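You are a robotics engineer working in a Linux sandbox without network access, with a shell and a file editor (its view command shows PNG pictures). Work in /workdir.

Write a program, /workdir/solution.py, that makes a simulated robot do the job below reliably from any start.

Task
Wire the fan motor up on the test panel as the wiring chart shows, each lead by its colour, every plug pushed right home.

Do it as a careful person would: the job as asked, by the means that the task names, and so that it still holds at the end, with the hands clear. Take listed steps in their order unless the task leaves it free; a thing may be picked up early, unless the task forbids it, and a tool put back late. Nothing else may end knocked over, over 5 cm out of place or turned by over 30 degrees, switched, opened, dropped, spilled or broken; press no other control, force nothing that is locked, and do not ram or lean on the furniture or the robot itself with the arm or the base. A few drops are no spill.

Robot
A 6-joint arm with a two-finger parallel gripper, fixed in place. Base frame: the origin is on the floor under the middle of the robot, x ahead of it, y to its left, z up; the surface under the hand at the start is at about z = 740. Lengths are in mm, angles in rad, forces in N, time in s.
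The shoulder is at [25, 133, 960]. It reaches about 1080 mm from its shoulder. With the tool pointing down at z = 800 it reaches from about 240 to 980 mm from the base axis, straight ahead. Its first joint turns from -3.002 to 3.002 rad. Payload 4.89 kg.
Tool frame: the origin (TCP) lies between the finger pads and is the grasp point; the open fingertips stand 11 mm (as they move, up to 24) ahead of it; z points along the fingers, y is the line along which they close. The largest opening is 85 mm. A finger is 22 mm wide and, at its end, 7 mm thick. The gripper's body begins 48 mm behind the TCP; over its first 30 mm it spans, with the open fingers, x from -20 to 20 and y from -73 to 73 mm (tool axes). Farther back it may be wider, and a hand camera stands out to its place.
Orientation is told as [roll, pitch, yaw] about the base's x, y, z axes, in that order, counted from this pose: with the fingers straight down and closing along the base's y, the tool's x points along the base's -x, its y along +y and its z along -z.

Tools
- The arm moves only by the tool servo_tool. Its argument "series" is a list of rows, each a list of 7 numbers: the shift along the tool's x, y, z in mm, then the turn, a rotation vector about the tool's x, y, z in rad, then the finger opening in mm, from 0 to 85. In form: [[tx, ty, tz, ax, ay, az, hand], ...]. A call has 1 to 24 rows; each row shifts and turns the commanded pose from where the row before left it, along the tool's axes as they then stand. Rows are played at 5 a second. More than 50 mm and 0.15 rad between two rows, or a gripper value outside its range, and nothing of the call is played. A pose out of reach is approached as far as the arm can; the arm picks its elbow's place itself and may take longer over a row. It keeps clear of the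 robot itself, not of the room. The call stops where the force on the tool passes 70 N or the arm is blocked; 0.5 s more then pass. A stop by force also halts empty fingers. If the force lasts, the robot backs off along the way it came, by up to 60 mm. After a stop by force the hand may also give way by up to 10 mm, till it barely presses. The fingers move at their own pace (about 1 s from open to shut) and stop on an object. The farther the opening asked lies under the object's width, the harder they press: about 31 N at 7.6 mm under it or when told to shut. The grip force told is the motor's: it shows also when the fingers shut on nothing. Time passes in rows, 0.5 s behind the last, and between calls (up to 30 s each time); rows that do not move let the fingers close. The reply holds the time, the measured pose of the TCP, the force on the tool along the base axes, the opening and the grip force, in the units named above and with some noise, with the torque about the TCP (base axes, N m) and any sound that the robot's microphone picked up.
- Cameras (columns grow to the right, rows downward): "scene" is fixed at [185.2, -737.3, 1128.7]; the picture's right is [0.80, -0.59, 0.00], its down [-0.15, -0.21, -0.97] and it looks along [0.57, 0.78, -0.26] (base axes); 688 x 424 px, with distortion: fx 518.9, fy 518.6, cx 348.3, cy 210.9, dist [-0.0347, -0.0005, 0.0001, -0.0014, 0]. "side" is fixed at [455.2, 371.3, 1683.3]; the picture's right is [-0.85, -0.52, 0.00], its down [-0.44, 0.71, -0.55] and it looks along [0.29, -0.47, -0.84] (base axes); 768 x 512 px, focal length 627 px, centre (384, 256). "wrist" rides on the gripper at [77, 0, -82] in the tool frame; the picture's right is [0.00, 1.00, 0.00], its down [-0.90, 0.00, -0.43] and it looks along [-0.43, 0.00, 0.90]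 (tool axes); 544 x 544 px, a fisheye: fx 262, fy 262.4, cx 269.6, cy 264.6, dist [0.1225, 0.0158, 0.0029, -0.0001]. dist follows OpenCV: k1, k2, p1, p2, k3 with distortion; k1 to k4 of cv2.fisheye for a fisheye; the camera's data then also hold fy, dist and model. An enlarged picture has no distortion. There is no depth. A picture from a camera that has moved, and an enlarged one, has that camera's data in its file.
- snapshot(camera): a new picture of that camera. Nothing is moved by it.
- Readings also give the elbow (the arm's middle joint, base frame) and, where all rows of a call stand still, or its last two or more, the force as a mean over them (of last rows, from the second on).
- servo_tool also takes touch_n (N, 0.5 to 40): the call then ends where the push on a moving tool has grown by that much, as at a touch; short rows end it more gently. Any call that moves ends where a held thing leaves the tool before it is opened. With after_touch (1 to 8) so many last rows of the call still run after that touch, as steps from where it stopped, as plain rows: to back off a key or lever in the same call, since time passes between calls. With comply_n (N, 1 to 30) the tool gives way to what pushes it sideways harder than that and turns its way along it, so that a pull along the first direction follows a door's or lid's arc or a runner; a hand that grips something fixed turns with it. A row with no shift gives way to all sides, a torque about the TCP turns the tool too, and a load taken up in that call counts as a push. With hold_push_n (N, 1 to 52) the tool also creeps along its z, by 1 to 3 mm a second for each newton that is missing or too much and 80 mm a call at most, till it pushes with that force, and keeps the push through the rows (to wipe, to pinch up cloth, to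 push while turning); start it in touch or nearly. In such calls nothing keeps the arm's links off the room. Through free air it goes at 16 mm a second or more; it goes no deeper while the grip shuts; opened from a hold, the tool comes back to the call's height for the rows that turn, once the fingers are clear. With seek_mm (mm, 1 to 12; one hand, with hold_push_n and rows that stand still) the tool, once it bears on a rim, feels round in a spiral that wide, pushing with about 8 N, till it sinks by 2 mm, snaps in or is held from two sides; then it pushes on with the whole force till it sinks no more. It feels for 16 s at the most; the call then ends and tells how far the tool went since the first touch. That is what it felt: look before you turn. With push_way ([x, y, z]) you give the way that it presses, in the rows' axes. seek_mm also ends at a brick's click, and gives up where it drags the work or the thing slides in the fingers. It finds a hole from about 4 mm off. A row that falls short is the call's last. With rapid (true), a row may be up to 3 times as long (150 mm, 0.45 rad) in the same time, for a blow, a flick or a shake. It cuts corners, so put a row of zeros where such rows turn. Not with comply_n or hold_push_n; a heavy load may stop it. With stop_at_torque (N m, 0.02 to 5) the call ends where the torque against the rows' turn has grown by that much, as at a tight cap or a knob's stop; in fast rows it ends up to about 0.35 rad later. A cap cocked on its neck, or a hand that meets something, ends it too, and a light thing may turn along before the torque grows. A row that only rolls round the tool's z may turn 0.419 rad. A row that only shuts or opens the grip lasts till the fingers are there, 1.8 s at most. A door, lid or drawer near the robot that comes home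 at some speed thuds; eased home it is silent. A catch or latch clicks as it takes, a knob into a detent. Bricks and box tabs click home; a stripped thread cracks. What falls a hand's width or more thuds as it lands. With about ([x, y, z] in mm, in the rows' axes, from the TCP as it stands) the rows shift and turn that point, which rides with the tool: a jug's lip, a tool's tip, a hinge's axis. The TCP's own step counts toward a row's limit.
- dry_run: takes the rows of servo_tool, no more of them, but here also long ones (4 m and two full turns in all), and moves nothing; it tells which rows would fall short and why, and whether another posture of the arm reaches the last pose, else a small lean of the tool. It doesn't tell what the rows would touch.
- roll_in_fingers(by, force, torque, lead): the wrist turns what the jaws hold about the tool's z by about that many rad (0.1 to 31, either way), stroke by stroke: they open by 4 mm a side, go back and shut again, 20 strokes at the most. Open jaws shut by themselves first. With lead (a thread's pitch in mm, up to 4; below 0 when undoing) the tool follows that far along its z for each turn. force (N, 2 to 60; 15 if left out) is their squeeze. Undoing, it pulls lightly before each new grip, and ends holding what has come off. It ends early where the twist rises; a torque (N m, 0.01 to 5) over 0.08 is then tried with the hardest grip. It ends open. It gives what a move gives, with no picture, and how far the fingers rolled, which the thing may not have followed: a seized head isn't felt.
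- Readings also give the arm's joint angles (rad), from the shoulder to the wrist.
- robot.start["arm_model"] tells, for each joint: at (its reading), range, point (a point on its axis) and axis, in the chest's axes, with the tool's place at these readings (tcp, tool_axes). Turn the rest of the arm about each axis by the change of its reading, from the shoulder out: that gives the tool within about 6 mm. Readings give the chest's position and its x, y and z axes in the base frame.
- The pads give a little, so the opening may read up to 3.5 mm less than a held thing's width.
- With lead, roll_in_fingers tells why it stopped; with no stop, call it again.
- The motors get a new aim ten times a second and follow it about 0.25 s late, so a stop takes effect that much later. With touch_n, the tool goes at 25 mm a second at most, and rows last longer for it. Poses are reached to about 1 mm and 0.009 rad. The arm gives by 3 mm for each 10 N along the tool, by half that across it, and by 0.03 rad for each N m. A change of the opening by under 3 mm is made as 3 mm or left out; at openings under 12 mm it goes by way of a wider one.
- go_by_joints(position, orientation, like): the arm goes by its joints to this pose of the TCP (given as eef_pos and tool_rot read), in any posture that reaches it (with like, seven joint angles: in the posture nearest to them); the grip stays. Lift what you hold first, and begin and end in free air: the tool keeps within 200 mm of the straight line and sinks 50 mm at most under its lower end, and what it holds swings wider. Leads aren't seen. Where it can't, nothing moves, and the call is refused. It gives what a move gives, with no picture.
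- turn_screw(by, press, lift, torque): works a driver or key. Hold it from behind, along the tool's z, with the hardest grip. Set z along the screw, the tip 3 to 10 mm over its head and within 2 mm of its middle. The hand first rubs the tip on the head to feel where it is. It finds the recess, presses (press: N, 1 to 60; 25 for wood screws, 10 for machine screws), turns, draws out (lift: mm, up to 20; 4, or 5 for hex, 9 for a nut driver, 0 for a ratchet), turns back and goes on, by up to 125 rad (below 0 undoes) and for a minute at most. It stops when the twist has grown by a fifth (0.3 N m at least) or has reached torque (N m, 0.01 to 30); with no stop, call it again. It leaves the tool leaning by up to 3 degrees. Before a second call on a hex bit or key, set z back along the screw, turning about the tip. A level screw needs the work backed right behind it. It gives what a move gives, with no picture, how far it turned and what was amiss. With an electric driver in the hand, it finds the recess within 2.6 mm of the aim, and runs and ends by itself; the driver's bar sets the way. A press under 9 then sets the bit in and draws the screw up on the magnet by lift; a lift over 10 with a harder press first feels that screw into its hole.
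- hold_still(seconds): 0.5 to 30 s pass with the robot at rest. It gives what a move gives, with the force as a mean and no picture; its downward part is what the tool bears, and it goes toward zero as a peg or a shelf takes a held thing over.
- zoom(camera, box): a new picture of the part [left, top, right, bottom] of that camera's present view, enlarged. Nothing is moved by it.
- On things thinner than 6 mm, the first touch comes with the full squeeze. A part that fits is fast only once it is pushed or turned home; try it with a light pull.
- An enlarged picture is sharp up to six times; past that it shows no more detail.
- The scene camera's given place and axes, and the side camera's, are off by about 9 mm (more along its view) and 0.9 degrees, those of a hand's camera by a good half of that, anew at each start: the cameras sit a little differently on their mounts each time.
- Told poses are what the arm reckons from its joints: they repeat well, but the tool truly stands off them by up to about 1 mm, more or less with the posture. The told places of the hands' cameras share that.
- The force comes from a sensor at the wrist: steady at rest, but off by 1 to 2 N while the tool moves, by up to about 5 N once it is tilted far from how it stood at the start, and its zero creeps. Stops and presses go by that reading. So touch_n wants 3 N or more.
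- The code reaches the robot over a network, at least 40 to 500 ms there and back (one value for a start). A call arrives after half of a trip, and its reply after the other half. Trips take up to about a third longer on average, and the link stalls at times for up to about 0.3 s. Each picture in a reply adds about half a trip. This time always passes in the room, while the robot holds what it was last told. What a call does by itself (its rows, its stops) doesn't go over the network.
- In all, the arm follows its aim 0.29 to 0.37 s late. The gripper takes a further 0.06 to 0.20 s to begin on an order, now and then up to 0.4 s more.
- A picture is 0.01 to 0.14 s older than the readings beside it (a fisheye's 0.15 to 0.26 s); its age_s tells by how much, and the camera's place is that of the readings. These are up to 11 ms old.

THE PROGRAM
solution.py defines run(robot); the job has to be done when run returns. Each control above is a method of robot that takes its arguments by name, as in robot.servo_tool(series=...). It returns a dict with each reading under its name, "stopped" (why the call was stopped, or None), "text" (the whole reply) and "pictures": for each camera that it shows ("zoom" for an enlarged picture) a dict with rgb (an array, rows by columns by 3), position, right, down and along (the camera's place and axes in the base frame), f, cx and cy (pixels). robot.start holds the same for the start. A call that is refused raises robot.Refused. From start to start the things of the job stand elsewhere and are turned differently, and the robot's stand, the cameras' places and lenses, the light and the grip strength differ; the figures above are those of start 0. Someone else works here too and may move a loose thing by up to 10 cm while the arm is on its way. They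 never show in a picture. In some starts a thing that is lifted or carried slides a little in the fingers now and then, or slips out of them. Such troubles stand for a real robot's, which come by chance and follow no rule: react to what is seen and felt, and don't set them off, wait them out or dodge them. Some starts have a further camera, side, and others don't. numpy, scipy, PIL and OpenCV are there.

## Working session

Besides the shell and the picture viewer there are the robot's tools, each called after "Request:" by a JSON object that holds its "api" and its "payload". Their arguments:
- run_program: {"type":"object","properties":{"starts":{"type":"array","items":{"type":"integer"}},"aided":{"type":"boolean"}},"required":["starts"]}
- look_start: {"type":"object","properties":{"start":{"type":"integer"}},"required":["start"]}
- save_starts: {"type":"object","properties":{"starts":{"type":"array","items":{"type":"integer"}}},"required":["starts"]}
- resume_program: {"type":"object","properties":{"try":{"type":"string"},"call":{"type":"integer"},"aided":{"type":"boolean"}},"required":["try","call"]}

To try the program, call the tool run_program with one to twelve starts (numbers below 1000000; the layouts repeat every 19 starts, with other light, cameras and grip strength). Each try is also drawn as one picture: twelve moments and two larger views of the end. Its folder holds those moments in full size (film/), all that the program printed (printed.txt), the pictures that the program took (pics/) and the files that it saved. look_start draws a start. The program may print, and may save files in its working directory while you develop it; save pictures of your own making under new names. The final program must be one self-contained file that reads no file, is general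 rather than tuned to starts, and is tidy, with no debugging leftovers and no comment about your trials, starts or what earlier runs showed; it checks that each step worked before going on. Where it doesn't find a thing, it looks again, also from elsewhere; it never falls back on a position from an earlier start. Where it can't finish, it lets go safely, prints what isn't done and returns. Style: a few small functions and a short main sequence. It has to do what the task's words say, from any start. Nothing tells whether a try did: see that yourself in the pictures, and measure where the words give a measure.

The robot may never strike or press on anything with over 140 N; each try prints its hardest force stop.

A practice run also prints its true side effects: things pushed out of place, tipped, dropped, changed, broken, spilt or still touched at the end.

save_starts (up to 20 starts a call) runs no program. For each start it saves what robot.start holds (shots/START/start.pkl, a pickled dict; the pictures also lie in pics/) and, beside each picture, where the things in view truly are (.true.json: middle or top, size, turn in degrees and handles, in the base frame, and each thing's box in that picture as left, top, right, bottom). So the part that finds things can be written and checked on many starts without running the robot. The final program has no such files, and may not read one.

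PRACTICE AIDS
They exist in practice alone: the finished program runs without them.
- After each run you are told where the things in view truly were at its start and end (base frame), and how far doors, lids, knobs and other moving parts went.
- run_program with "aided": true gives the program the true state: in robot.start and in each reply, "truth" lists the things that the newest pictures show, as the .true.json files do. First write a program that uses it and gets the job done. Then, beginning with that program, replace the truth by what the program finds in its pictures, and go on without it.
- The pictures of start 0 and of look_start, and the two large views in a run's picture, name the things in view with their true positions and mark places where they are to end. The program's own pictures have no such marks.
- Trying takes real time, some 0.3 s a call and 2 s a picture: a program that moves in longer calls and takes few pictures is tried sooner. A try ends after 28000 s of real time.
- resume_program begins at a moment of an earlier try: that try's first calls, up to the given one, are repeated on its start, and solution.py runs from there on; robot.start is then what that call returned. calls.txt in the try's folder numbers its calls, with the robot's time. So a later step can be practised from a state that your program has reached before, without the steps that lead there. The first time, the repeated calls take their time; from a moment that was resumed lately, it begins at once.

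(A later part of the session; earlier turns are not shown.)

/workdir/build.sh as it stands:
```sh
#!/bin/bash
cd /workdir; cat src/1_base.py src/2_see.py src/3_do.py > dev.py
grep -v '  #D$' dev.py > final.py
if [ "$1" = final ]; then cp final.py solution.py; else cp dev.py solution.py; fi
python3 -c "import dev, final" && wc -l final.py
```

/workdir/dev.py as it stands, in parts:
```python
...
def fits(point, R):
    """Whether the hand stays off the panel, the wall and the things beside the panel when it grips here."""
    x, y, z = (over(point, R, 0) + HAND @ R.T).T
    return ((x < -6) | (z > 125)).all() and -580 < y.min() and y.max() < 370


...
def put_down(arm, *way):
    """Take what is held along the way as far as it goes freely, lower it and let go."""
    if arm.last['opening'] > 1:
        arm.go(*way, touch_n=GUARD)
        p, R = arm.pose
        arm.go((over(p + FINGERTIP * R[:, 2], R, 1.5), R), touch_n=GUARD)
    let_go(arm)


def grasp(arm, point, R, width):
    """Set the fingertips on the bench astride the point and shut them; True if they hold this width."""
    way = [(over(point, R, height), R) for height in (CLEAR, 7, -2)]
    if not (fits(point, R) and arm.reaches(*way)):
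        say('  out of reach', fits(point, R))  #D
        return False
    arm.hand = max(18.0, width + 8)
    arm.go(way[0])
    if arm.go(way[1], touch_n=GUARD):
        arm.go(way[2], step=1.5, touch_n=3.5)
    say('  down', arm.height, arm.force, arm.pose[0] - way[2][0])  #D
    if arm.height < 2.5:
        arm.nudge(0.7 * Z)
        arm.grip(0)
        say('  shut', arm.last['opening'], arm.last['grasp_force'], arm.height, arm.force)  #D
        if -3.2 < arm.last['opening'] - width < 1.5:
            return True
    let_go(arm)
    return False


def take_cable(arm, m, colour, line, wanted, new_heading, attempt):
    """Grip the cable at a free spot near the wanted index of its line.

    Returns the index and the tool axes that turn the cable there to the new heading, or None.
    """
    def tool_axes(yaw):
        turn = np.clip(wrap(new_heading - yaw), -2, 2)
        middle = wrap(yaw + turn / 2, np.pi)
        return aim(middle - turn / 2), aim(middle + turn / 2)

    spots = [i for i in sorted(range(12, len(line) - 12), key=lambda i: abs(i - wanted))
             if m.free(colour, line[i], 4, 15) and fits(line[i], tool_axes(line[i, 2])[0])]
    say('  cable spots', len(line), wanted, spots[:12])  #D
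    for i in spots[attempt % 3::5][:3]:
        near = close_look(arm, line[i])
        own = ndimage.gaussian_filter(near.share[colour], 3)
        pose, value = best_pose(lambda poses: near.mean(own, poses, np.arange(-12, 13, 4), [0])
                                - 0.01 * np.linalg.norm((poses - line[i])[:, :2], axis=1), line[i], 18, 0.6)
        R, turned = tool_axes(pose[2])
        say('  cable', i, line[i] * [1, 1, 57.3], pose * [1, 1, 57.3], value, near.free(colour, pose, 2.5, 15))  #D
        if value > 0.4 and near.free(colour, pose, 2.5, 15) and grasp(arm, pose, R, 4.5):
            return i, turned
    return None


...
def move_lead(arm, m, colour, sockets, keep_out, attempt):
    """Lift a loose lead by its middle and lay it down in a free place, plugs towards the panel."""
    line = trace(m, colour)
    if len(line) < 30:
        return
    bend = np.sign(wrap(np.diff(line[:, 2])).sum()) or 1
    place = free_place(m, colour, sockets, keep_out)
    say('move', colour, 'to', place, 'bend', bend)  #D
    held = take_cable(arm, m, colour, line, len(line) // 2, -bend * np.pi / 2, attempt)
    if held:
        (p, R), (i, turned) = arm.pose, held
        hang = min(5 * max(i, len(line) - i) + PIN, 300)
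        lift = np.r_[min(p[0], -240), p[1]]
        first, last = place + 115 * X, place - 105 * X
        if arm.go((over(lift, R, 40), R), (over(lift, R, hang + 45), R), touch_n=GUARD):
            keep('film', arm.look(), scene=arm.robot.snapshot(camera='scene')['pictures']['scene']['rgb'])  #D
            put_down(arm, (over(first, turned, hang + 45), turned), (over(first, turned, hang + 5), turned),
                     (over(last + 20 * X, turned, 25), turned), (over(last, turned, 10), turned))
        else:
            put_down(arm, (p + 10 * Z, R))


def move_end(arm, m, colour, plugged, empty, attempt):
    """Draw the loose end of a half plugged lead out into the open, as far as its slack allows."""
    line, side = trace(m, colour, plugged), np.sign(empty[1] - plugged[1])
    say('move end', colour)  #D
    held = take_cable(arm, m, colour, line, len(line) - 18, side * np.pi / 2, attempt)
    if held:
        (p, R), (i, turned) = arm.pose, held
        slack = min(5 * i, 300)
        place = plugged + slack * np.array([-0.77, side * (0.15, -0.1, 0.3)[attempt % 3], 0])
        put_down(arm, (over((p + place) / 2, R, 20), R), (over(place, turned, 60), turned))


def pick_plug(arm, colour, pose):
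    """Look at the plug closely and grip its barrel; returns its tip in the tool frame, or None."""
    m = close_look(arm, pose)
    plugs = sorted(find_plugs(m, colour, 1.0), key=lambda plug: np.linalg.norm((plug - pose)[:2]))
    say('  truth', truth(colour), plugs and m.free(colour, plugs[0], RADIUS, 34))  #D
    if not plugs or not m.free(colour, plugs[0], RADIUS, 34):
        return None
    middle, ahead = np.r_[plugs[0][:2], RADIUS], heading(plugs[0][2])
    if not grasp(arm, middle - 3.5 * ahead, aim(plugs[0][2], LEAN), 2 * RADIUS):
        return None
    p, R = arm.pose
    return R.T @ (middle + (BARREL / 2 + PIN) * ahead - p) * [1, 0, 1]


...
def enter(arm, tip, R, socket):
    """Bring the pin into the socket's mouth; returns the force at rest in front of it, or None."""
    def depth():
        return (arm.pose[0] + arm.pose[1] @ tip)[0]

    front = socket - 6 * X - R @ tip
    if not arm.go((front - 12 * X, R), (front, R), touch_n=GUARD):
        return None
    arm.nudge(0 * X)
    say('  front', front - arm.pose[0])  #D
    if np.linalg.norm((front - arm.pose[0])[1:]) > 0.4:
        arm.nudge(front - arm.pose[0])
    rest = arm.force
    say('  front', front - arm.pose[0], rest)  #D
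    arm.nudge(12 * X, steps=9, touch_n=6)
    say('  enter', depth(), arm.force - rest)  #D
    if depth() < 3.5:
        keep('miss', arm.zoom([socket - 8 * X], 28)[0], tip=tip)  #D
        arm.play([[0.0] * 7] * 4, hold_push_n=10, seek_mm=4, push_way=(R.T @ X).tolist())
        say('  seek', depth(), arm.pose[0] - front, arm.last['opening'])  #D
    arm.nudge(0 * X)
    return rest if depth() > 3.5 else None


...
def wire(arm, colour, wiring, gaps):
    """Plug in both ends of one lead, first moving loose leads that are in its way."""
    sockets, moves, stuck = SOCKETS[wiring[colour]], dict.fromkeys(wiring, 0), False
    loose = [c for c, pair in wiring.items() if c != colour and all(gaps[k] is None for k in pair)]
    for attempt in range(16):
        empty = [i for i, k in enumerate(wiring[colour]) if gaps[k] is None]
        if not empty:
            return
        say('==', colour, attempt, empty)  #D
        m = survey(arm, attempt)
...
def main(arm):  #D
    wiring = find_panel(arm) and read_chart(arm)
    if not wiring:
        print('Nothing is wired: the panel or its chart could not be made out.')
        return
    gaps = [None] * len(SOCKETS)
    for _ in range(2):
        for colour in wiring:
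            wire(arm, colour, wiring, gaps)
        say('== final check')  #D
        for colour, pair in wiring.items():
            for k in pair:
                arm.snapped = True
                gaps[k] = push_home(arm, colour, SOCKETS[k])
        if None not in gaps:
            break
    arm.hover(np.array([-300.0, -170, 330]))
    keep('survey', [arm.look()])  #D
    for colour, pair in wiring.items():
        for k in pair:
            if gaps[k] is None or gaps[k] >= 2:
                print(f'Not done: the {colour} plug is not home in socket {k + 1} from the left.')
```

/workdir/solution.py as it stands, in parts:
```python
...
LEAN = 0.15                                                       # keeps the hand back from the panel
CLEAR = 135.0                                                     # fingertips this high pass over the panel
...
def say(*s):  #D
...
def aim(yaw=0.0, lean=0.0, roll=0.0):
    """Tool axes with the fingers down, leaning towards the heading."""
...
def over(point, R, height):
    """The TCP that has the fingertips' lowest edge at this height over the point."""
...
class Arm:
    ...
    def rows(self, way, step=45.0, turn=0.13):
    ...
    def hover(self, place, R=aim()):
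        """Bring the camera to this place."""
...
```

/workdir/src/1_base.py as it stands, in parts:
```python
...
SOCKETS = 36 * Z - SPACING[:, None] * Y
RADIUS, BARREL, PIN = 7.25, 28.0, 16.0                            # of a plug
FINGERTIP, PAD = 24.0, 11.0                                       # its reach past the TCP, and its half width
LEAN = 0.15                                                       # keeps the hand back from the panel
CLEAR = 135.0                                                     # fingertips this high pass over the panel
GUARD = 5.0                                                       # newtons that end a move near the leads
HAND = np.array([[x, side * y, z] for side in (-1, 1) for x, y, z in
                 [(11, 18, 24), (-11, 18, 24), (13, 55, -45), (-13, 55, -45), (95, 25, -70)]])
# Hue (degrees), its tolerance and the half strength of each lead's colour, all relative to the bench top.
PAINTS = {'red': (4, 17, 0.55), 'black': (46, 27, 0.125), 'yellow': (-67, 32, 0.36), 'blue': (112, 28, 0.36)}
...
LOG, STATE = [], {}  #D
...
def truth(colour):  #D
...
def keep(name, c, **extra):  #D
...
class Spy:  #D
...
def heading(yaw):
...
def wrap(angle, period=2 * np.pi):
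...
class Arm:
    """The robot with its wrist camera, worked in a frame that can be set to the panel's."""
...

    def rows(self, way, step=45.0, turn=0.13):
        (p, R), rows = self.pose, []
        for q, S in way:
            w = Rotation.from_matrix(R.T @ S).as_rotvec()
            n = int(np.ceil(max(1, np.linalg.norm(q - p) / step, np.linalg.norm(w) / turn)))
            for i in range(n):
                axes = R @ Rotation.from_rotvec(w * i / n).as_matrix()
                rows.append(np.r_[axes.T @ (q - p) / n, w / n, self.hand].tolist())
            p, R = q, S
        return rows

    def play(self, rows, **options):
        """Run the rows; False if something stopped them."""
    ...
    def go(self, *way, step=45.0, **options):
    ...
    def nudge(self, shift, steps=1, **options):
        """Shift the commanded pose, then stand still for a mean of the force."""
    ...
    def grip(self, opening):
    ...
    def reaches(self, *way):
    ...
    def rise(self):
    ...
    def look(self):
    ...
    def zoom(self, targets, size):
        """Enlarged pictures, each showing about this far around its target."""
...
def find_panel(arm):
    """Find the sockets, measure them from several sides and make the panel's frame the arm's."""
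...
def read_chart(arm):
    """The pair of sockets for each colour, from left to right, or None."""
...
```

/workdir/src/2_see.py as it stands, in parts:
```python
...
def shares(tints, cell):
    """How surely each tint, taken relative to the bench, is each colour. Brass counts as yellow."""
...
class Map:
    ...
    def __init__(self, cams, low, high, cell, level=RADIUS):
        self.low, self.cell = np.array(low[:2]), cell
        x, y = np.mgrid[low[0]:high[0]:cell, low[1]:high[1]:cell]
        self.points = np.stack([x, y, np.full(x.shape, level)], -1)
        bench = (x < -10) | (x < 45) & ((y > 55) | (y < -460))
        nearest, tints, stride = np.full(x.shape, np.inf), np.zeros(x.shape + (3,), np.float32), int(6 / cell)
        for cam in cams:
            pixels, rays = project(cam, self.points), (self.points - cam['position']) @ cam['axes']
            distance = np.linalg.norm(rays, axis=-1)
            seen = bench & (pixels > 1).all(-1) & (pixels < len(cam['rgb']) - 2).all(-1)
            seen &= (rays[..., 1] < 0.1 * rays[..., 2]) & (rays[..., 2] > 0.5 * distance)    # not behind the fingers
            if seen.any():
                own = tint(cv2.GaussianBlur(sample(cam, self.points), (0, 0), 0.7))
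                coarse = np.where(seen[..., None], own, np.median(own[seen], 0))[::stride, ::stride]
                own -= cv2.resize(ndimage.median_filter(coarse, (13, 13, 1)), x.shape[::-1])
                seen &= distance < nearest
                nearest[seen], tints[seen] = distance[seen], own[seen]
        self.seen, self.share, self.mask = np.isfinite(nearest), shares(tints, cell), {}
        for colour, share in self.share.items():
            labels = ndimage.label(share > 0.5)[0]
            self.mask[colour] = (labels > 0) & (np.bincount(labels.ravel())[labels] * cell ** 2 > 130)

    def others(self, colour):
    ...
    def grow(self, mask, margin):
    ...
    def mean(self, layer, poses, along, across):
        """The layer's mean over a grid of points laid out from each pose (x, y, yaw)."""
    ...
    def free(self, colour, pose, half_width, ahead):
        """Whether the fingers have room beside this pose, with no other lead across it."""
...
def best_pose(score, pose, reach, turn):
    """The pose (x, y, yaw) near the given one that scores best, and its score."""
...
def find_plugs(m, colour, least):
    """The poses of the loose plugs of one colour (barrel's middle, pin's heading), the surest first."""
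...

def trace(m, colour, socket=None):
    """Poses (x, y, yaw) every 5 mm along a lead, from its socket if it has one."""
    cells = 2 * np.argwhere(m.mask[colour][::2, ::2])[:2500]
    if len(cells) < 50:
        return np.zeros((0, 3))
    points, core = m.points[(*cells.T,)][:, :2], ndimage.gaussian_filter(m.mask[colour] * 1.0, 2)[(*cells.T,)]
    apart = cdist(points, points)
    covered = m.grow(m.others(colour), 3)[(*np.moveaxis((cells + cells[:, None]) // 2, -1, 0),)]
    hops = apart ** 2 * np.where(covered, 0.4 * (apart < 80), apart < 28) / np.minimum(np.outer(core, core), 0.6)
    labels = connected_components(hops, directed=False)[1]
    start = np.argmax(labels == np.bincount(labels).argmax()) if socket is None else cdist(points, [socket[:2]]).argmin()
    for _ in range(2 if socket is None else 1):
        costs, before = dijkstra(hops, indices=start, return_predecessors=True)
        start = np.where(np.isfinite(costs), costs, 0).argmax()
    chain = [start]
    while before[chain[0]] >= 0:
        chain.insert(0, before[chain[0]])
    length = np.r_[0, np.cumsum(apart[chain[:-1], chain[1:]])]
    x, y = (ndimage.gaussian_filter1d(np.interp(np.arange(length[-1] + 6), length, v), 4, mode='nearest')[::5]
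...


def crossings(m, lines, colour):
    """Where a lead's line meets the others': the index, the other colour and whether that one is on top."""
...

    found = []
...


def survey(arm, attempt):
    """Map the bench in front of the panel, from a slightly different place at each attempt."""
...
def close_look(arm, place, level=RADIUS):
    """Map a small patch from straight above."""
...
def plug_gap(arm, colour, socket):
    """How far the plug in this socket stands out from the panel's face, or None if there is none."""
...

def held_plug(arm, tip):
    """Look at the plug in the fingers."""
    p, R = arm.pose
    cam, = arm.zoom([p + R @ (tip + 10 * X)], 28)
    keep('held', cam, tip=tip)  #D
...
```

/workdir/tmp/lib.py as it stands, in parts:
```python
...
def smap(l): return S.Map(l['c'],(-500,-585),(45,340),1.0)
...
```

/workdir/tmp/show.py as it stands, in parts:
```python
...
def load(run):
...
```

View /workdir/tmp/a.png

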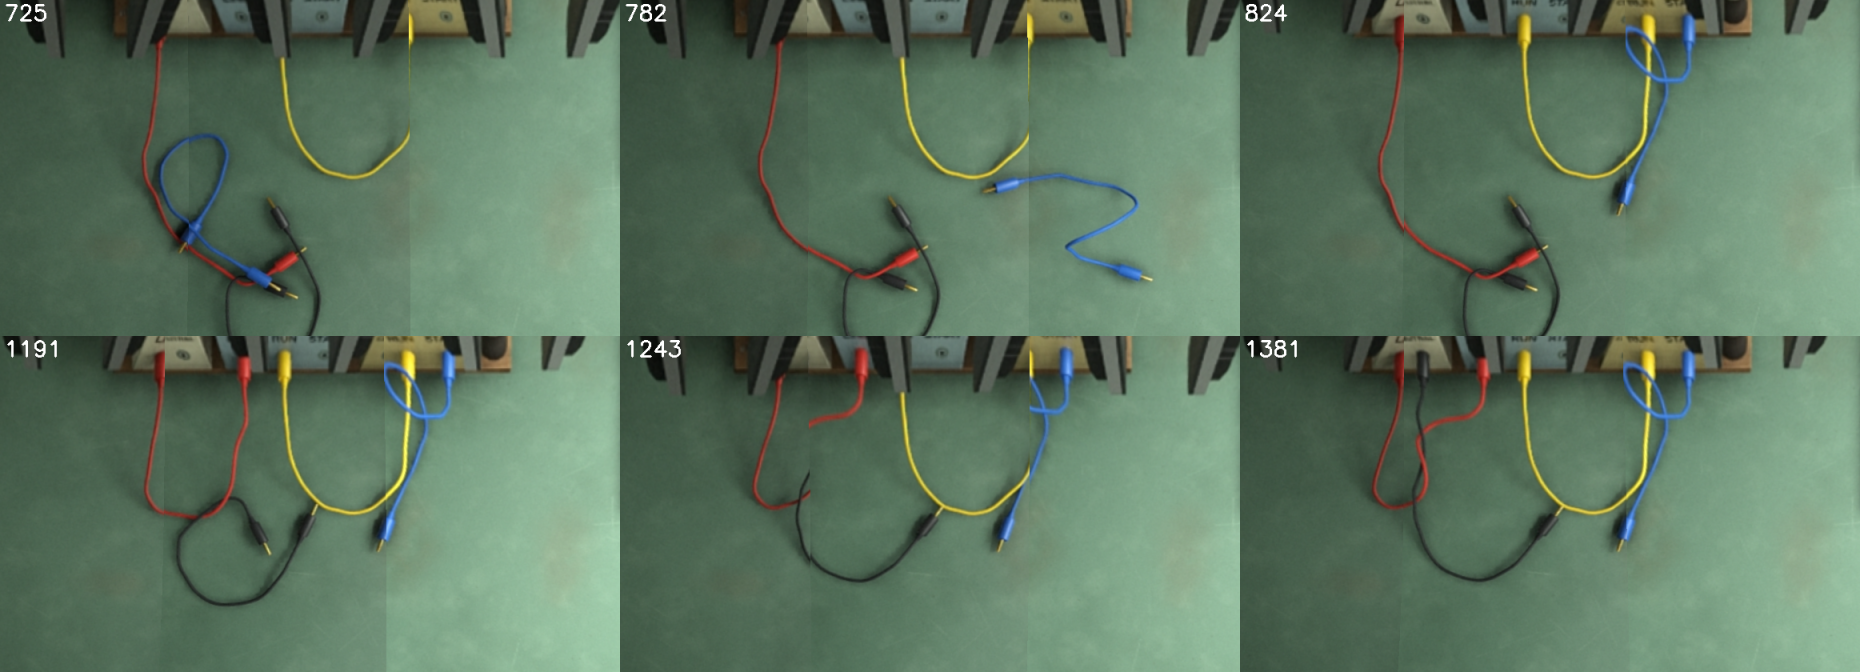

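```bash
cd /workdir; python3 - <<'EOF'
import pickle,glob
s=pickle.load(open(sorted(glob.glob('shots/*/start.pkl'))[0],'rb'))
m=s['arm_model']
print(type(m)); 
if isinstance(m,dict):
    for k,v in m.items(): print(k,v)
else: print(m)
EOF
cat > tmp/reach.py <<'EOF'
def main(arm):
    arm.origin = np.array([810., 195, 740])
    for x, y in ((-196, -292), (-100, -50), (-380, -100), (-300, -450), (-300, 100), (-450, -200)):
        arm.hover(np.array([x, y, CLEAR + 110]))
        row = []
        for yaw in range(-180, 181, 20):
            R = aim(np.radians(yaw), LEAN)
            r = arm.robot.dry_run(series=arm.rows([(over(np.array([x, y]), R, h), R) for h in (CLEAR, 7, -2)], 150.0, 0.5))
            if r.get('would fall short'): row.append((yaw, r['text'][:260]))
        say(x, y, arm.last['joint angles'], [r[0] for r in row], row[:1], row[-1:])
EOF
./build.sh; cat tmp/reach.py >> solution.py
```

```text
<class 'dict'>
at [0.25848, -0.15848, 0.0, 1.91899, 1.76121, 1.56888, 0.25953]
range [[-2.96706, 2.96706], [-1.65806, 1.95477], [0.0, 0.0], [0.03491, 2.86234], [-1.15192, 4.76475], [-2.96706, 2.96706], [-3.05433, 3.05433]]
point [[60.0, 0.0, 0.0], [24.7, 133.4, 0.0], [24.7, 133.4, 0.0], [-6.6, -10.4, 419.7], [365.6, 88.0, 345.8], [333.1, 210.8, 345.8], [429.8, 236.6, 245.8]]
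axis [[0.0, 0.0, 1.0], [-0.2556, 0.9668, 0.0], [0.0, 0.0, 0.0], [-0.2556, 0.9668, 0.0], [0.2556, -0.9668, 0.0], [-0.9668, -0.2556, -0.0007], [0.0001, 0.002, -1.0]]
slides [False, False, False, False, False, False, False]
tcp [429.8, 236.8, 103.8]
tool_axes [[-1.0, 0.0012, -0.0001], [0.0012, 1.0, 0.002], [0.0001, 0.002, -1.0]]
722 final.py
```

Request:
{"api": "run_program", "payload": {"starts": [0], "aided": true}}

```text
start 0: the program ran to its end; ended at 38 s after 120 calls; force stops 0; side effects: none; picture: runs/012_start0/film.png
truly, at the start (base frame, mm): red test lead middle [645.0, -66.0, 744.0]; red plug middle [757.0, -4.0, 747.0], turned -91.0 degrees; red plug middle [757.0, -132.0, 747.0], turned -93.0 degrees; yellow test lead middle [708.0, -357.0, 743.0]; yellow plug middle [792.0, -262.0, 747.0], turned -69.0 degrees; yellow plug middle [834.0, -371.0, 747.0], turned -69.0 degrees; blue test lead middle [682.0, 60.0, 743.0]; blue plug middle [741.0, 171.0, 747.0], turned -57.0 degrees; blue plug middle [807.0, 77.0, 747.0], turned -54.0 degrees; black test lead middle [688.0, -154.0, 744.0]; black plug middle [786.0, -73.0, 747.0], turned -78.0 degrees; black plug middle [810.0, -187.0, 747.0], turned -78.0 degrees
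truly, at the end (base frame, mm): red test lead middle [645.0, -66.0, 744.0]; red plug middle [757.0, -4.0, 747.0], turned -91.0 degrees; red plug middle [757.0, -132.0, 747.0], turned -93.0 degrees; yellow test lead middle [708.0, -357.0, 743.0]; yellow plug middle [792.0, -262.0, 747.0], turned -69.0 degrees; yellow plug middle [834.0, -371.0, 747.0], turned -69.0 degrees; blue test lead middle [682.0, 60.0, 743.0]; blue plug middle [741.0, 171.0, 747.0], turned -57.0 degrees; blue plug middle [807.0, 77.0, 747.0], turned -54.0 degrees; black test lead middle [688.0, -154.0, 744.0]; black plug middle [786.0, -73.0, 747.0], turned -78.0 degrees; black plug middle [810.0, -187.0, 747.0], turned -78.0 degrees
```

```bash
cd /workdir; cat runs/012_start0/notes.txt
```

```text
  20     3 -196 -292 [-0.361, 0.456, 0.0, 1.642, 2.096, 1.569, -0.361] [160] [(160, 'would fall short: row 6, 7, 8 (row 6: joint 6 at its end (1 is at the shoulder); short by 5.0 mm and 0.14 rad; another posture of the arm reaches the last pose)')] [(160, 'would fall short: row 6, 7, 8 (row 6: joint 6 at its end (1 is at the shoulder); short by 5.0 mm and 0.14 rad; another posture of the arm reaches the last pose)')]
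  40    10 -100 -50 [0.016, 0.675, 0.0, 1.279, 1.955, 1.569, 0.017] [-180, 180] [(-180, 'would fall short: row 7, 8, 9 (row 7: joint 6 at its end (1 is at the shoulder); short by 2.0 mm and 0.087 rad; no clear posture reaches the last pose from here; it does with the tool turned by [0.262, 0.0, -0.035] rad about the base axes)')] [(180, 'would fall short: row 7, 8, 9 (row 7: joint 6 at its end (1 is at the shoulder); short by 2.0 mm and 0.087 rad; no clear posture reaches the last pose from here; it does with the tool turned by [0.262, 0.0, -0.035] rad about the base axes)')]
  60    16 -380 -100 [-0.087, 0.066, 0.0, 2.161, 2.225, 1.574, -0.096] [-180, 180] [(-180, 'would fall short: row 7, 8, 9 (row 7: joint 6 at its end (1 is at the shoulder); short by 4.0 mm and 0.175 rad; another posture of the arm reaches the last pose)')] [(180, 'would fall short: row 7, 8, 9 (row 7: joint 6 at its end (1 is at the shoulder); short by 4.0 mm and 0.175 rad; another posture of the arm reaches the last pose)')]
  80    22 -300 -450 [-0.682, 0.339, 0.0, 1.815, 2.155, 1.567, -0.682] [-180, 140, 160, 180] [(-180, 'would fall short: row 6, 7, 8, 9 (row 6: joint 6 at its end (1 is at the shoulder); short by 9.0 mm and 0.349 rad; another posture of the arm reaches the last pose)')] [(180, 'would fall short: row 6, 7, 8, 9 (row 6: joint 6 at its end (1 is at the shoulder); short by 9.0 mm and 0.349 rad; another posture of the arm reaches the last pose)')]
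 100    29 -300 100 [0.29, 0.389, 0.0, 1.747, 2.131, 1.573, 0.29] [-180, -160, 180] [(-180, 'would fall short: row 7, 8, 9 (row 7: joint 6 at its end (1 is at the shoulder); short by 10.0 mm and 0.384 rad; another posture of the arm reaches the last pose)')] [(180, 'would fall short: row 7, 8, 9 (row 7: joint 6 at its end (1 is at the shoulder); short by 10.0 mm and 0.384 rad; another posture of the arm reaches the last pose)')]
 120    34 -450 -200 [-0.375, -0.141, 0.0, 2.358, 2.217, 1.567, -0.375] [-180, -40, -20, 0, 20, 40, 160, 180] [(-180, 'would fall short: row 6, 7, 8, 9 (row 6: joint 6 at its end (1 is at the shoulder); short by 2.0 mm and 0.052 rad; another posture of the arm reaches the last pose)')] [(180, 'would fall short: row 6, 7, 8, 9 (row 6: joint 6 at its end (1 is at the shoulder); short by 2.0 mm and 0.052 rad; another posture of the arm reaches the last pose)')]
```

```bash
cd /workdir; cp -r src src_bak1; python3 - <<'EOF'
s=open('src/2_see.py').read()
s=s[:s.index('def held_plug(')].rstrip()+'\n\n\n'
a=s.index("    length = np.r_[0, np.cumsum(apart"); b=s.index('def crossings(')
s=s[:a]+'''    x, y = resample(ndimage.gaussian_filter1d(resample(points[chain], 1), 4, axis=0, mode='nearest'), STEP).T
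    return np.c_[x, y, np.arctan2(np.gradient(y), np.gradient(x))]


'''+s[b:]
s=s.replace('''def trace(m, colour, socket=None):
    """Poses (x, y, yaw) every 5 mm along a lead, from its socket if it has one."""''','''def resample(line, step):
    length = np.r_[0, np.cumsum(np.linalg.norm(np.diff(line, axis=0), axis=1))]
    return np.stack([np.interp(np.arange(0, length[-1] + 1.5 * step, step), length, v) for v in line.T], -1)


def trace(m, colour, socket=None):
    """Poses (x, y, yaw) at even steps along a lead, from its socket if it has one."""''')
s=s.replace("np.arange(0, length[-1] + 1.5 * step, step)","np.arange(0, max(length[-1], 2 * step), step)")
open('src/2_see.py','w').write(s)
s=open('src/1_base.py').read()
s=s.replace("FINGERTIP, PAD = 24.0, 11.0                                       # its reach past the TCP, and its half width\n",
"LEAD, STEP = 400.0, 5.0                                           # a lead's length with both barrels, a step along it\nFINGERTIP, PAD = 24.0, 11.0                                       # its reach past the TCP, and its half width\n")
s=s.replace("GUARD = 5.0                                                       # newtons that end a move near the leads\n",
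"GUARD = 5.0                                                       # newtons that end a move near the leads\nFLUSH = 2.0                                                       # a plug that is home shows a smaller gap than this\n")
s=s.replace("and the half strength of each","and the least strength of each")
open('src/1_base.py','w').write(s)
EOF
cat > src/3_do.py <<'EOF'
# ---------------------------------------------------------------- moving the leads

def fits(point, R):
    """Whether the hand stays off the panel, the wall and the things beside the panel when it grips here."""
    x, y, z = (over(point, R, 0) + HAND @ R.T).T
    return ((x < -6) | (z > 125)).all() and -580 < y.min() and y.max() < 370


def let_go(arm):
    if arm.grip(26) > 20 or arm.grip(30) > 20:
        arm.rise()


def put_down(arm, *way):
    """Take what is held along the way as far as it goes freely, lower it and let go."""
    if arm.last['opening'] > 1:
        arm.go(*way, touch_n=GUARD)
    if arm.last['opening'] > 1:
        p, R = arm.pose
        arm.go((over(p + FINGERTIP * R[:, 2], R, 1.5), R), touch_n=GUARD)
    let_go(arm)


def grasp(arm, point, R, width):
    """Set the fingertips on the bench astride the point and shut them; True if they hold this width."""
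    way = [(over(point, R, height), R) for height in (CLEAR, 7, -3)]
    if not (fits(point, R) and arm.reaches(*way)):
        say('  out of reach', fits(point, R))  #D
        return False
    arm.hand = max(18.0, width + 8)
    arm.go(way[0])
    if arm.go(way[1], touch_n=GUARD):
        arm.go(way[2], step=1.5, touch_n=3.5)
    say('  down', arm.height, arm.force, arm.pose[0] - way[2][0])  #D
    if arm.height < 2.5:
        arm.nudge(0.7 * Z)
        arm.grip(0)
        say('  shut', arm.last['opening'], arm.last['grasp_force'], arm.height, arm.force)  #D
        if -3.2 < arm.last['opening'] - width < 1.5:
            return True
    let_go(arm)
    return False


def take_cable(arm, m, colour, line, wanted, side, attempt):
    """Grip the cable at a free spot near the wanted index of its line.

    Returns the index and the tool axes that make the line run to this side (1 is left) there, or None.
    """
    def tool_axes(yaw):
        turn = wrap(side * np.pi / 2 - yaw)
        end = np.copysign(np.pi / 2, turn)
        return aim(end - turn), aim(end)

    spots = [i for i in sorted(range(9, len(line) - 9), key=lambda i: abs(i - wanted))
             if m.free(colour, line[i], 4, 15) and fits(line[i], tool_axes(line[i, 2])[0])]
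    say('  cable spots', len(line), wanted, spots[:12])  #D
    for i in spots[min(attempt % 3, len(spots) // 2)::5][:4]:
        near = close_look(arm, line[i])
        own = ndimage.gaussian_filter(near.share[colour], 3)
        pose, value = best_pose(lambda poses: near.mean(own, poses, np.arange(-12, 13, 4), [0])
                                - 0.01 * np.linalg.norm((poses - line[i])[:, :2], axis=1), line[i], 18, 0.6)
        R, turned = tool_axes(pose[2])
        say('  cable', i, line[i] * [1, 1, 57.3], pose * [1, 1, 57.3], value, near.free(colour, pose, 2.5, 15))  #D
        if value > 0.4 and near.free(colour, pose, 2.5, 15) and grasp(arm, pose, R, 4.5):
            return i, turned
    return None


def free_place(m, taken, size, cost):
    """The middle of the emptiest stretch of bench of this size, weighed against a cost for each place."""
    crowd = ndimage.uniform_filter(m.grow(taken, 8).astype(np.float32), size)
    return m.points.reshape(-1, 3)[(20000 * crowd + cost).argmin()] * [1, 1, 0]


def uppermost(m, wanted, loose, moves):
    """The lead to lift first so as to get the wanted one out: the least trapped of those that it crosses."""
    def trapped(colour):
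        return moves[colour] + sum(2 - abs(2 * i / len(lines[colour]) - 1)
                                   for i, _, under in crossings(m, lines, colour) if under)

    lines = {colour: trace(m, colour) for colour in loose}
    say('  cross', {c: (len(lines[c]), [(i, o, bool(u)) for i, o, u in crossings(m, lines, c)]) for c in loose})  #D
    pile = [wanted]
    for colour in pile:
        pile += {other for _, other, under in crossings(m, lines, colour) if under and other not in pile}
    return min(pile, key=trapped)


def move_lead(arm, m, colour, sockets, keep_out, attempt):
    """Lift a loose lead by its middle and lay it down in a free place, plugs towards the panel."""
    line, (x, y) = trace(m, colour), m.points.T[:2].swapaxes(1, 2)
    allowed = (-345 < x) & (x < -200) & (-480 < y) & (y < 220)
    place = free_place(m, m.others(colour) | keep_out, (250, 150),
                       np.where(allowed, np.hypot(x / 2, y - sockets[:, 1].mean()), np.inf))
    bend = np.copysign(1, wrap(np.diff(line[:, 2])).sum())
    say('move', colour, 'to', place, 'bend', bend)  #D
    held = take_cable(arm, m, colour, line, len(line) // 2, -bend, attempt)
    if held:
        (p, R), (i, turned) = arm.pose, held
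        hang = min(LEAD + PIN - STEP * min(i, len(line) - i), 320) + 15
        lift = np.r_[min(p[0], -240), p[1]]
        first, last = place + 115 * X, place - 105 * X
        if arm.go((over(lift, R, 40), R), (over(lift, R, hang + 45), R), touch_n=GUARD):
            put_down(arm, (over(first, turned, hang + 45), turned), (over(first, turned, hang + 5), turned),
                     (over(last + 20 * X, turned, 25), turned), (over(last, turned, 10), turned))
        else:
            put_down(arm, (p + 10 * Z, R))


def move_end(arm, m, colour, plugged, empty, attempt):
    """Draw the loose end of a half plugged lead out into the open, as far as its slack allows."""
    line, side = trace(m, colour, plugged), np.sign(empty[1] - plugged[1])
    say('move end', colour)  #D
    held = take_cable(arm, m, colour, line, len(line) - 16, side, attempt)
    if held:
        (p, R), (i, turned), (x, y) = arm.pose, held, m.points.T[:2].swapaxes(1, 2)
        end = STEP * (len(line) - i)
        reach = np.hypot(x, y - plugged[1] - side * end / 2)
        allowed = (reach < 0.85 * max(LEAD - end, 150)) & (x < -90) & (y > -480)
        place = free_place(m, m.others(colour), (80, int(end) + 50),
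                           np.where(allowed, x + abs(y - plugged[1] - side * end) / 3, np.inf)) - side * end / 2 * Y
        say('  end to', place, end)  #D
        put_down(arm, (over((p + place) / 2, R, 20), R), (over(place, turned, 60), turned))


# ---------------------------------------------------------------- plugging in

def pick_plug(arm, colour, pose):
    """Look at the plug closely and grip its barrel; returns its tip in the tool frame, or None."""
    m = close_look(arm, pose)
    plugs = sorted(find_plugs(m, colour, 1.1), key=lambda plug: np.linalg.norm((plug - pose)[:2]))
    say('  truth', truth(colour), plugs and m.free(colour, plugs[0], RADIUS, 20))  #D
    if not plugs or np.linalg.norm((plugs[0] - pose)[:2]) > 25 or not m.free(colour, plugs[0], RADIUS, 20):
        return None
    middle, ahead = np.r_[plugs[0][:2], RADIUS], heading(plugs[0][2])
    if not grasp(arm, middle - 3.5 * ahead, aim(plugs[0][2], LEAN), 2 * RADIUS):
        return None
    p, R = arm.pose
    return R.T @ (middle + (BARREL / 2 + PIN) * ahead - p) * [1, 0, 1]


def enter(arm, tip, socket):
    """Bring the pin into the socket's mouth; returns the force at rest in front of it, or None."""
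    R = aim(0, LEAN)
    front = socket - 6 * X - R @ tip
    if not arm.go((front - 12 * X, R), (front, R), touch_n=GUARD):
        return None
    arm.nudge(0 * X)
    if np.linalg.norm((front - arm.pose[0])[1:]) > 0.4:
        arm.nudge(front - arm.pose[0])
    rest = arm.force
    say('  front', front - arm.pose[0], rest)  #D
    arm.nudge(12 * X, steps=9, touch_n=6)
    say('  enter', arm.at(tip)[0], arm.force - rest)  #D
    if arm.at(tip)[0] < 3.5:
        keep('miss', arm.zoom([socket - 8 * X], 28)[0], tip=tip)  #D
        arm.play([[0.0] * 7] * 4, hold_push_n=10, seek_mm=5, push_way=(R.T @ X).tolist())
        say('  seek', arm.at(tip)[0], arm.pose[0] - front, arm.last['opening'])  #D
    arm.nudge(0 * X)
    return rest if arm.at(tip)[0] > 3.5 else None


def press(arm, rest, travel):
    """Push the plug in by small steps, giving way to side forces, till it snaps home."""
    end, swing = arm.pose[0][0] + travel, 1.5
    for _ in range(24):
        force = arm.force - rest
        say('    press', end - arm.pose[0][0], force, arm.pose[0][1:], arm.last['opening'])  #D
        if arm.snapped or force[0] < -30 or arm.pose[0][0] > end:
            break
        aside = np.clip(0.22 * force * (abs(force) > 1.2), -1.2, 1.2) * [0, 1, 1]
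        if force[0] < -20:
            swing = -swing
            aside += swing * Z
        arm.nudge(aside + (0.7 if force[0] < -20 or np.hypot(*force[1:]) > 4 else 1.5) * X)
    if arm.snapped and arm.force[0] - rest[0] > -15:
        arm.nudge(1.5 * X)
    say('    pressed', arm.snapped, end - arm.pose[0][0], arm.force - rest)  #D
    arm.nudge(0.15 * min(arm.force[0] - rest[0], 0) * X)


def plug_in(arm, tip, socket):
    """Carry the held plug to the socket and push it in; if the pin doesn't enter, put it back and return False."""
    (start, grip), R = arm.pose, aim(0, LEAN)
    drawn = start + (PIN + 2) * grip[:, 0] * [1, 1, 0] + 2 * Z
    lifted = over(np.r_[min(drawn[0], -90), drawn[1]], grip, 55)
    arm.snapped, rest = False, None
    if arm.go((drawn, grip), (lifted, grip), (socket - 70 * X + 22 * Z - R @ tip, R), touch_n=GUARD):
        rest = enter(arm, tip, socket) if arm.last['opening'] > 11 else None
    if rest is None:
        p, R = arm.pose
        put_down(arm, (np.r_[min(p[0], -90), p[1], lifted[2]], R), (lifted, grip), (start + 10 * Z, grip))
        return False
    press(arm, rest, PIN + 4 - arm.at(tip)[0])
    say('  landed', arm.at(tip) - socket)  #D
    let_go(arm)
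    return True


def push_home(arm, colour, socket, sure):
    """Look whether the plug is flush, and push it from behind if not or unless sure; returns its gap, or None."""
    gap, R = plug_gap(arm, colour, socket), aim(0, LEAN)
    for _ in range(3):
        if gap is None or gap < FLUSH and sure:
            break
        behind = socket - (BARREL + gap + PAD + 2) * X
        arm.hand, arm.snapped = 22.0, False
        arm.go((over(behind, R, CLEAR), R))
        if arm.go((over(behind, R, socket[2] - 10), R), touch_n=GUARD):
            arm.nudge(0 * X)
            rest = arm.force
            arm.grip(0)
            press(arm, rest, gap + 8)
        let_go(arm)
        gap, sure = plug_gap(arm, colour, socket), True
    return gap


# ---------------------------------------------------------------- the job

def next_plug(m, colour, sockets, empty):
    """The plug to take next, the index of its socket and whether the lead lies well for that."""
    plugs = [p for p in find_plugs(m, colour, 0.9) if p[0] < -35][:len(empty)]
    if len(plugs) < len(empty):
        return None, None, False
    if len(empty) == 1:
        return plugs[0], empty[0], abs(plugs[0][2]) < 2.3
    left, right = sorted(plugs, key=lambda p: -p[1])
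    options = [(np.linalg.norm((partner - sockets[k])[:2]) + 5 * max(0, 50 - side * (sockets[k, 1] - partner[1])), k, plug)
               for k, side, plug, partner in ((0, 1, left, right), (1, -1, right, left))]
    stretch, k, plug = min(options, key=lambda option: option[0])
    say('  stretch', stretch, k)  #D
    return plug, k, stretch < 300 and max(abs(left[2]), abs(right[2])) < 1.6


def work_area(m, sockets, points):
    """The part of the map that a lead at these points sweeps on its way to hanging from its sockets."""
    corners = [(x, y) for x in (0, -195) for y in (sockets[0, 1] + 15, sockets[1, 1] - 15)]
    area = np.zeros(m.points.shape[:2], np.uint8)
    cv2.fillConvexPoly(area, cv2.convexHull((np.vstack([corners, points]) - m.low)[:, ::-1].astype(np.int32)), 1)
    return m.grow(area > 0, 10)


def wire(arm, colour, wiring, gaps):
    """Plug in both ends of one lead, first moving loose leads that are in its way."""
    sockets, moves, stuck = SOCKETS[wiring[colour]], dict.fromkeys(wiring, 0), False
    for attempt in range(18):
        empty = [i for i, k in enumerate(wiring[colour]) if gaps[k] is None]
        loose = [c for c, pair in wiring.items() if all(gaps[k] is None for k in pair)]
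        if not empty:
            return
        say('==', colour, attempt, empty)  #D
        m = survey(arm, attempt)
        plug, i, handy = next_plug(m, colour, sockets, empty)
        pinned = any((m.grow(m.mask[c], 5) & m.mask[colour]).any() for c in wiring if c not in loose and colour in loose)
        ready = plug is not None and not stuck and (handy and not pinned or moves[colour] > 1)
        lane = [(-420, sockets[:, 1].mean() + side) for side in (-55, 55)]
        area = work_area(m, sockets, m.points[m.mask[colour]][:, :2] if ready or colour not in loose else lane)
        in_way = [c for c in loose if c != colour and moves[c] < 2 and (m.mask[c] & area).sum() > 20]
        stuck = False
        if in_way or not ready and colour in loose:
            c = uppermost(m, (in_way or [colour])[0], loose, moves)
            move_lead(arm, m, c, SOCKETS[wiring[c]], area & (c != colour), attempt)
            moves[c] += 1
        elif not ready:
            move_end(arm, m, colour, sockets[1 - empty[0]], sockets[empty[0]], attempt)
            moves[colour] += 1
        else:
            tip = pick_plug(arm, colour, plug)
            stuck = tip is None
            if not stuck and plug_in(arm, tip, sockets[i]):
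                gaps[wiring[colour][i]], moves[colour] = push_home(arm, colour, sockets[i], arm.snapped), 0


def wire_all(arm, wiring, gaps):
    """Wire each lead and then check every plug again, till all are home."""
    for _ in range(3):
        for colour in wiring:
            wire(arm, colour, wiring, gaps)
        say('== final check')  #D
        for colour, pair in wiring.items():
            for k in pair:
                gaps[k] = push_home(arm, colour, SOCKETS[k], True)
        if None not in gaps:
            return


def run(robot):
    robot = Spy(robot); STATE.update(n=0, out=open('notes.txt', 'w'))  #D
    arm, gaps = Arm(robot), [None] * len(SOCKETS)
    STATE['arm'] = arm  #D
    try:  #D
        main(arm, gaps)  #D
    finally:  #D
        pickle.dump(dict(log=LOG, frame=(arm.origin, arm.turn, arm.mount)), open('log.pkl', 'wb'))  #D
def main(arm, gaps):  #D
    robot = arm.robot  #D
    try:
        wiring = find_panel(arm) and read_chart(arm)
        if wiring:
            wire_all(arm, wiring, gaps)
            arm.hover(np.array([-300.0, -170, 330]))
            keep('survey', [arm.look()])  #D
        else:
            print('The panel or its chart could not be made out.')
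    except robot.Refused as refusal:
        print('The robot refused a move:', refusal)
        if arm.hand == 0:
            put_down(arm)
    for k, gap in enumerate(gaps):
        if gap is None or gap >= FLUSH:
            print(f'Not done: no plug is home in socket {k + 1} from the left.')
EOF
python3 - <<'EOF'
s=open('/workdir/src/1_base.py').read()
s=s.replace('''    def rows(self, way''','''    def at(self, point):
        """Where a point given in the tool frame is."""
        p, R = self.pose
        return p + R @ point

    def rows(self, way''')
open('/workdir/src/1_base.py','w').write(s)
s=open('/workdir/src/2_see.py').read()
s=s.replace("        self.points = np.stack([x, y, np.full(x.shape, level)], -1)\n","        self.x, self.y, self.points = x, y, np.stack([x, y, np.full(x.shape, level)], -1)\n")
s=s.replace("self.seen, self.share, self.mask = np.isfinite(nearest), shares(tints, cell), {}","self.share, self.mask = shares(tints, cell), {}")
open('/workdir/src/2_see.py','w').write(s)
s=open('/workdir/src/3_do.py').read()
s=s.replace("line, (x, y) = trace(m, colour), m.points.T[:2].swapaxes(1, 2)","line, x, y = trace(m, colour), m.x, m.y")
s=s.replace("(p, R), (i, turned), (x, y) = arm.pose, held, m.points.T[:2].swapaxes(1, 2)","(p, R), (i, turned), x, y = arm.pose, held, m.x, m.y")
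s=s.replace("np.zeros(m.points.shape[:2], np.uint8)","np.zeros(m.x.shape, np.uint8)")
s=s.replace("p + FINGERTIP * R[:, 2], R, 1.5","arm.at(FINGERTIP * Z), R, 1.5").replace("        p, R = arm.pose\n        arm.go((over(arm.at","        R = arm.pose[1]\n        arm.go((over(arm.at")
open('/workdir/src/3_do.py','w').write(s)
EOF
./build.sh; python3 -m tmp.t5 010_start19:99 010_start21:99 010_start30:99 010_start32:99 010_start35:99 010_start36:99 | cut -c1-150
```

```text
743 final.py
010_start19 33
   red 89 [(62, 'black', np.True_)]
   yellow 94 []
   blue 90 []
   black 89 [(54, 'red', np.False_)]
010_start21 33
   red 90 [(47, 'blue', np.True_)]
   yellow 93 [(26, 'black', np.True_), (48, 'black', np.False_)]
   blue 90 [(15, 'red', np.False_)]
   black 89 [(11, 'yellow', np.False_), (31, 'yellow', np.True_)]
010_start30 33
   red 91 [(29, 'black', np.False_), (66, 'blue', np.True_)]
   yellow 94 []
   blue 91 [(54, 'red', np.False_), (64, 'black', np.True_)]
   black 90 [(28, 'blue', np.True_), (60, 'red', np.True_)]
010_start32 54
   red 89 [(23, 'black', np.True_), (33, 'yellow', np.False_), (47, 'black', np.False_), (74, 'black', np.False_)]
   yellow 95 [(64, 'red', np.False_)]
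   blue 91 []
   black 89 [(20, 'red', np.True_), (54, 'red', np.True_), (73, 'red', np.False_)]
010_start35 33
   red 90 [(30, 'blue', np.True_), (60, 'black', np.False_)]
   yellow 95 []
   blue 91 [(34, 'red', np.True_)]
   black 90 [(43, 'red', np.True_)]
010_start36 33
   red 90 [(28, 'black', np.True_)]
   yellow 52 []
   blue 92 []
   black 90 [(64, 'red', np.False_)]
```

```bash
cd /workdir; sed -i 's/LEAD, STEP = 400.0, 5.0/LEAD, STEP = 440.0, 5.0/' src/1_base.py; sed -i 's/len(line) - i), 320) + 15/len(line) - i), 330)/' src/3_do.py; ./build.sh; python3 - <<'EOF'
# dry test of the planning code on a saved survey
from tmp.lib import *
S.say=lambda *s: print(*s)
l=log('010_start30','survey')[0]; m=smap(l)
w=dict(red=[0, 2], black=[1, 5], yellow=[3, 6], blue=[4, 7])
for c in w:
    t=time.time()
    print(c,S.next_plug(m,c,S.SOCKETS[w[c]],[0,1]),S.uppermost(m,c,list(w),dict.fromkeys(w,0)))
    a=S.work_area(m,S.SOCKETS[w[c]],[(-420,-100),(-420,0)]); print(a.sum(),time.time()-t)
EOF
```

```text
743 final.py
  plugs red [(array([ -90.3, -140. ,   24.9]), 1.51), (array([-133.9,  -31.6,   21.2]), 1.5)]
  stretch 159.89461978936544 1
  cross {'red': (91, [(29, 'black', False), (66, 'blue', True)]), 'black': (90, [(28, 'blue', True), (60, 'red', True)]), 'yellow': (94, []), 'blue': (91, [(54, 'red', False), (64, 'black', True)])}
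red (array([ -90.3, -140. ,    0.4]), 1, np.True_) red
68819 0.16198945045471191
  plugs black [(array([-60.7, -89.7,  -3.6]), 1.53), (array([ -73.9, -203.3,   -4.9]), 1.42)]
  stretch 170.19047265392783 0
  cross {'red': (91, [(29, 'black', False), (66, 'blue', True)]), 'black': (90, [(28, 'blue', True), (60, 'red', True)]), 'yellow': (94, []), 'blue': (91, [(54, 'red', False), (64, 'black', True)])}
black (array([-60.7, -89.7,  -0.1]), 0, np.True_) red
109563 0.16485166549682617
  plugs yellow [(array([ -79. , -430.8,    3.6]), 1.2), (array([ -70. , -546.1,    3.9]), 1.19)]
  stretch 387.4499321608057 0
  cross {'red': (91, [(29, 'black', False), (66, 'blue', True)]), 'black': (90, [(28, 'blue', True), (60, 'red', True)]), 'yellow': (94, []), 'blue': (91, [(54, 'red', False), (64, 'black', True)])}
yellow (array([ -79. , -430.8,    0.1]), 0, np.False_) yellow
99338 0.14477276802062988
  plugs blue [(array([-76.2, -34.8,  28.8]), 1.45), (array([-93.1,  79.6,  22.4]), 1.42)]
  stretch 465.00998853528483 1
  cross {'red': (91, [(29, 'black', False), (66, 'blue', True)]), 'black': (90, [(28, 'blue', True), (60, 'red', True)]), 'yellow': (94, []), 'blue': (91, [(54, 'red', False), (64, 'black', True)])}
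blue (array([-76.2, -34.8,   0.5]), 1, np.False_) red
104383 0.1630702018737793
```

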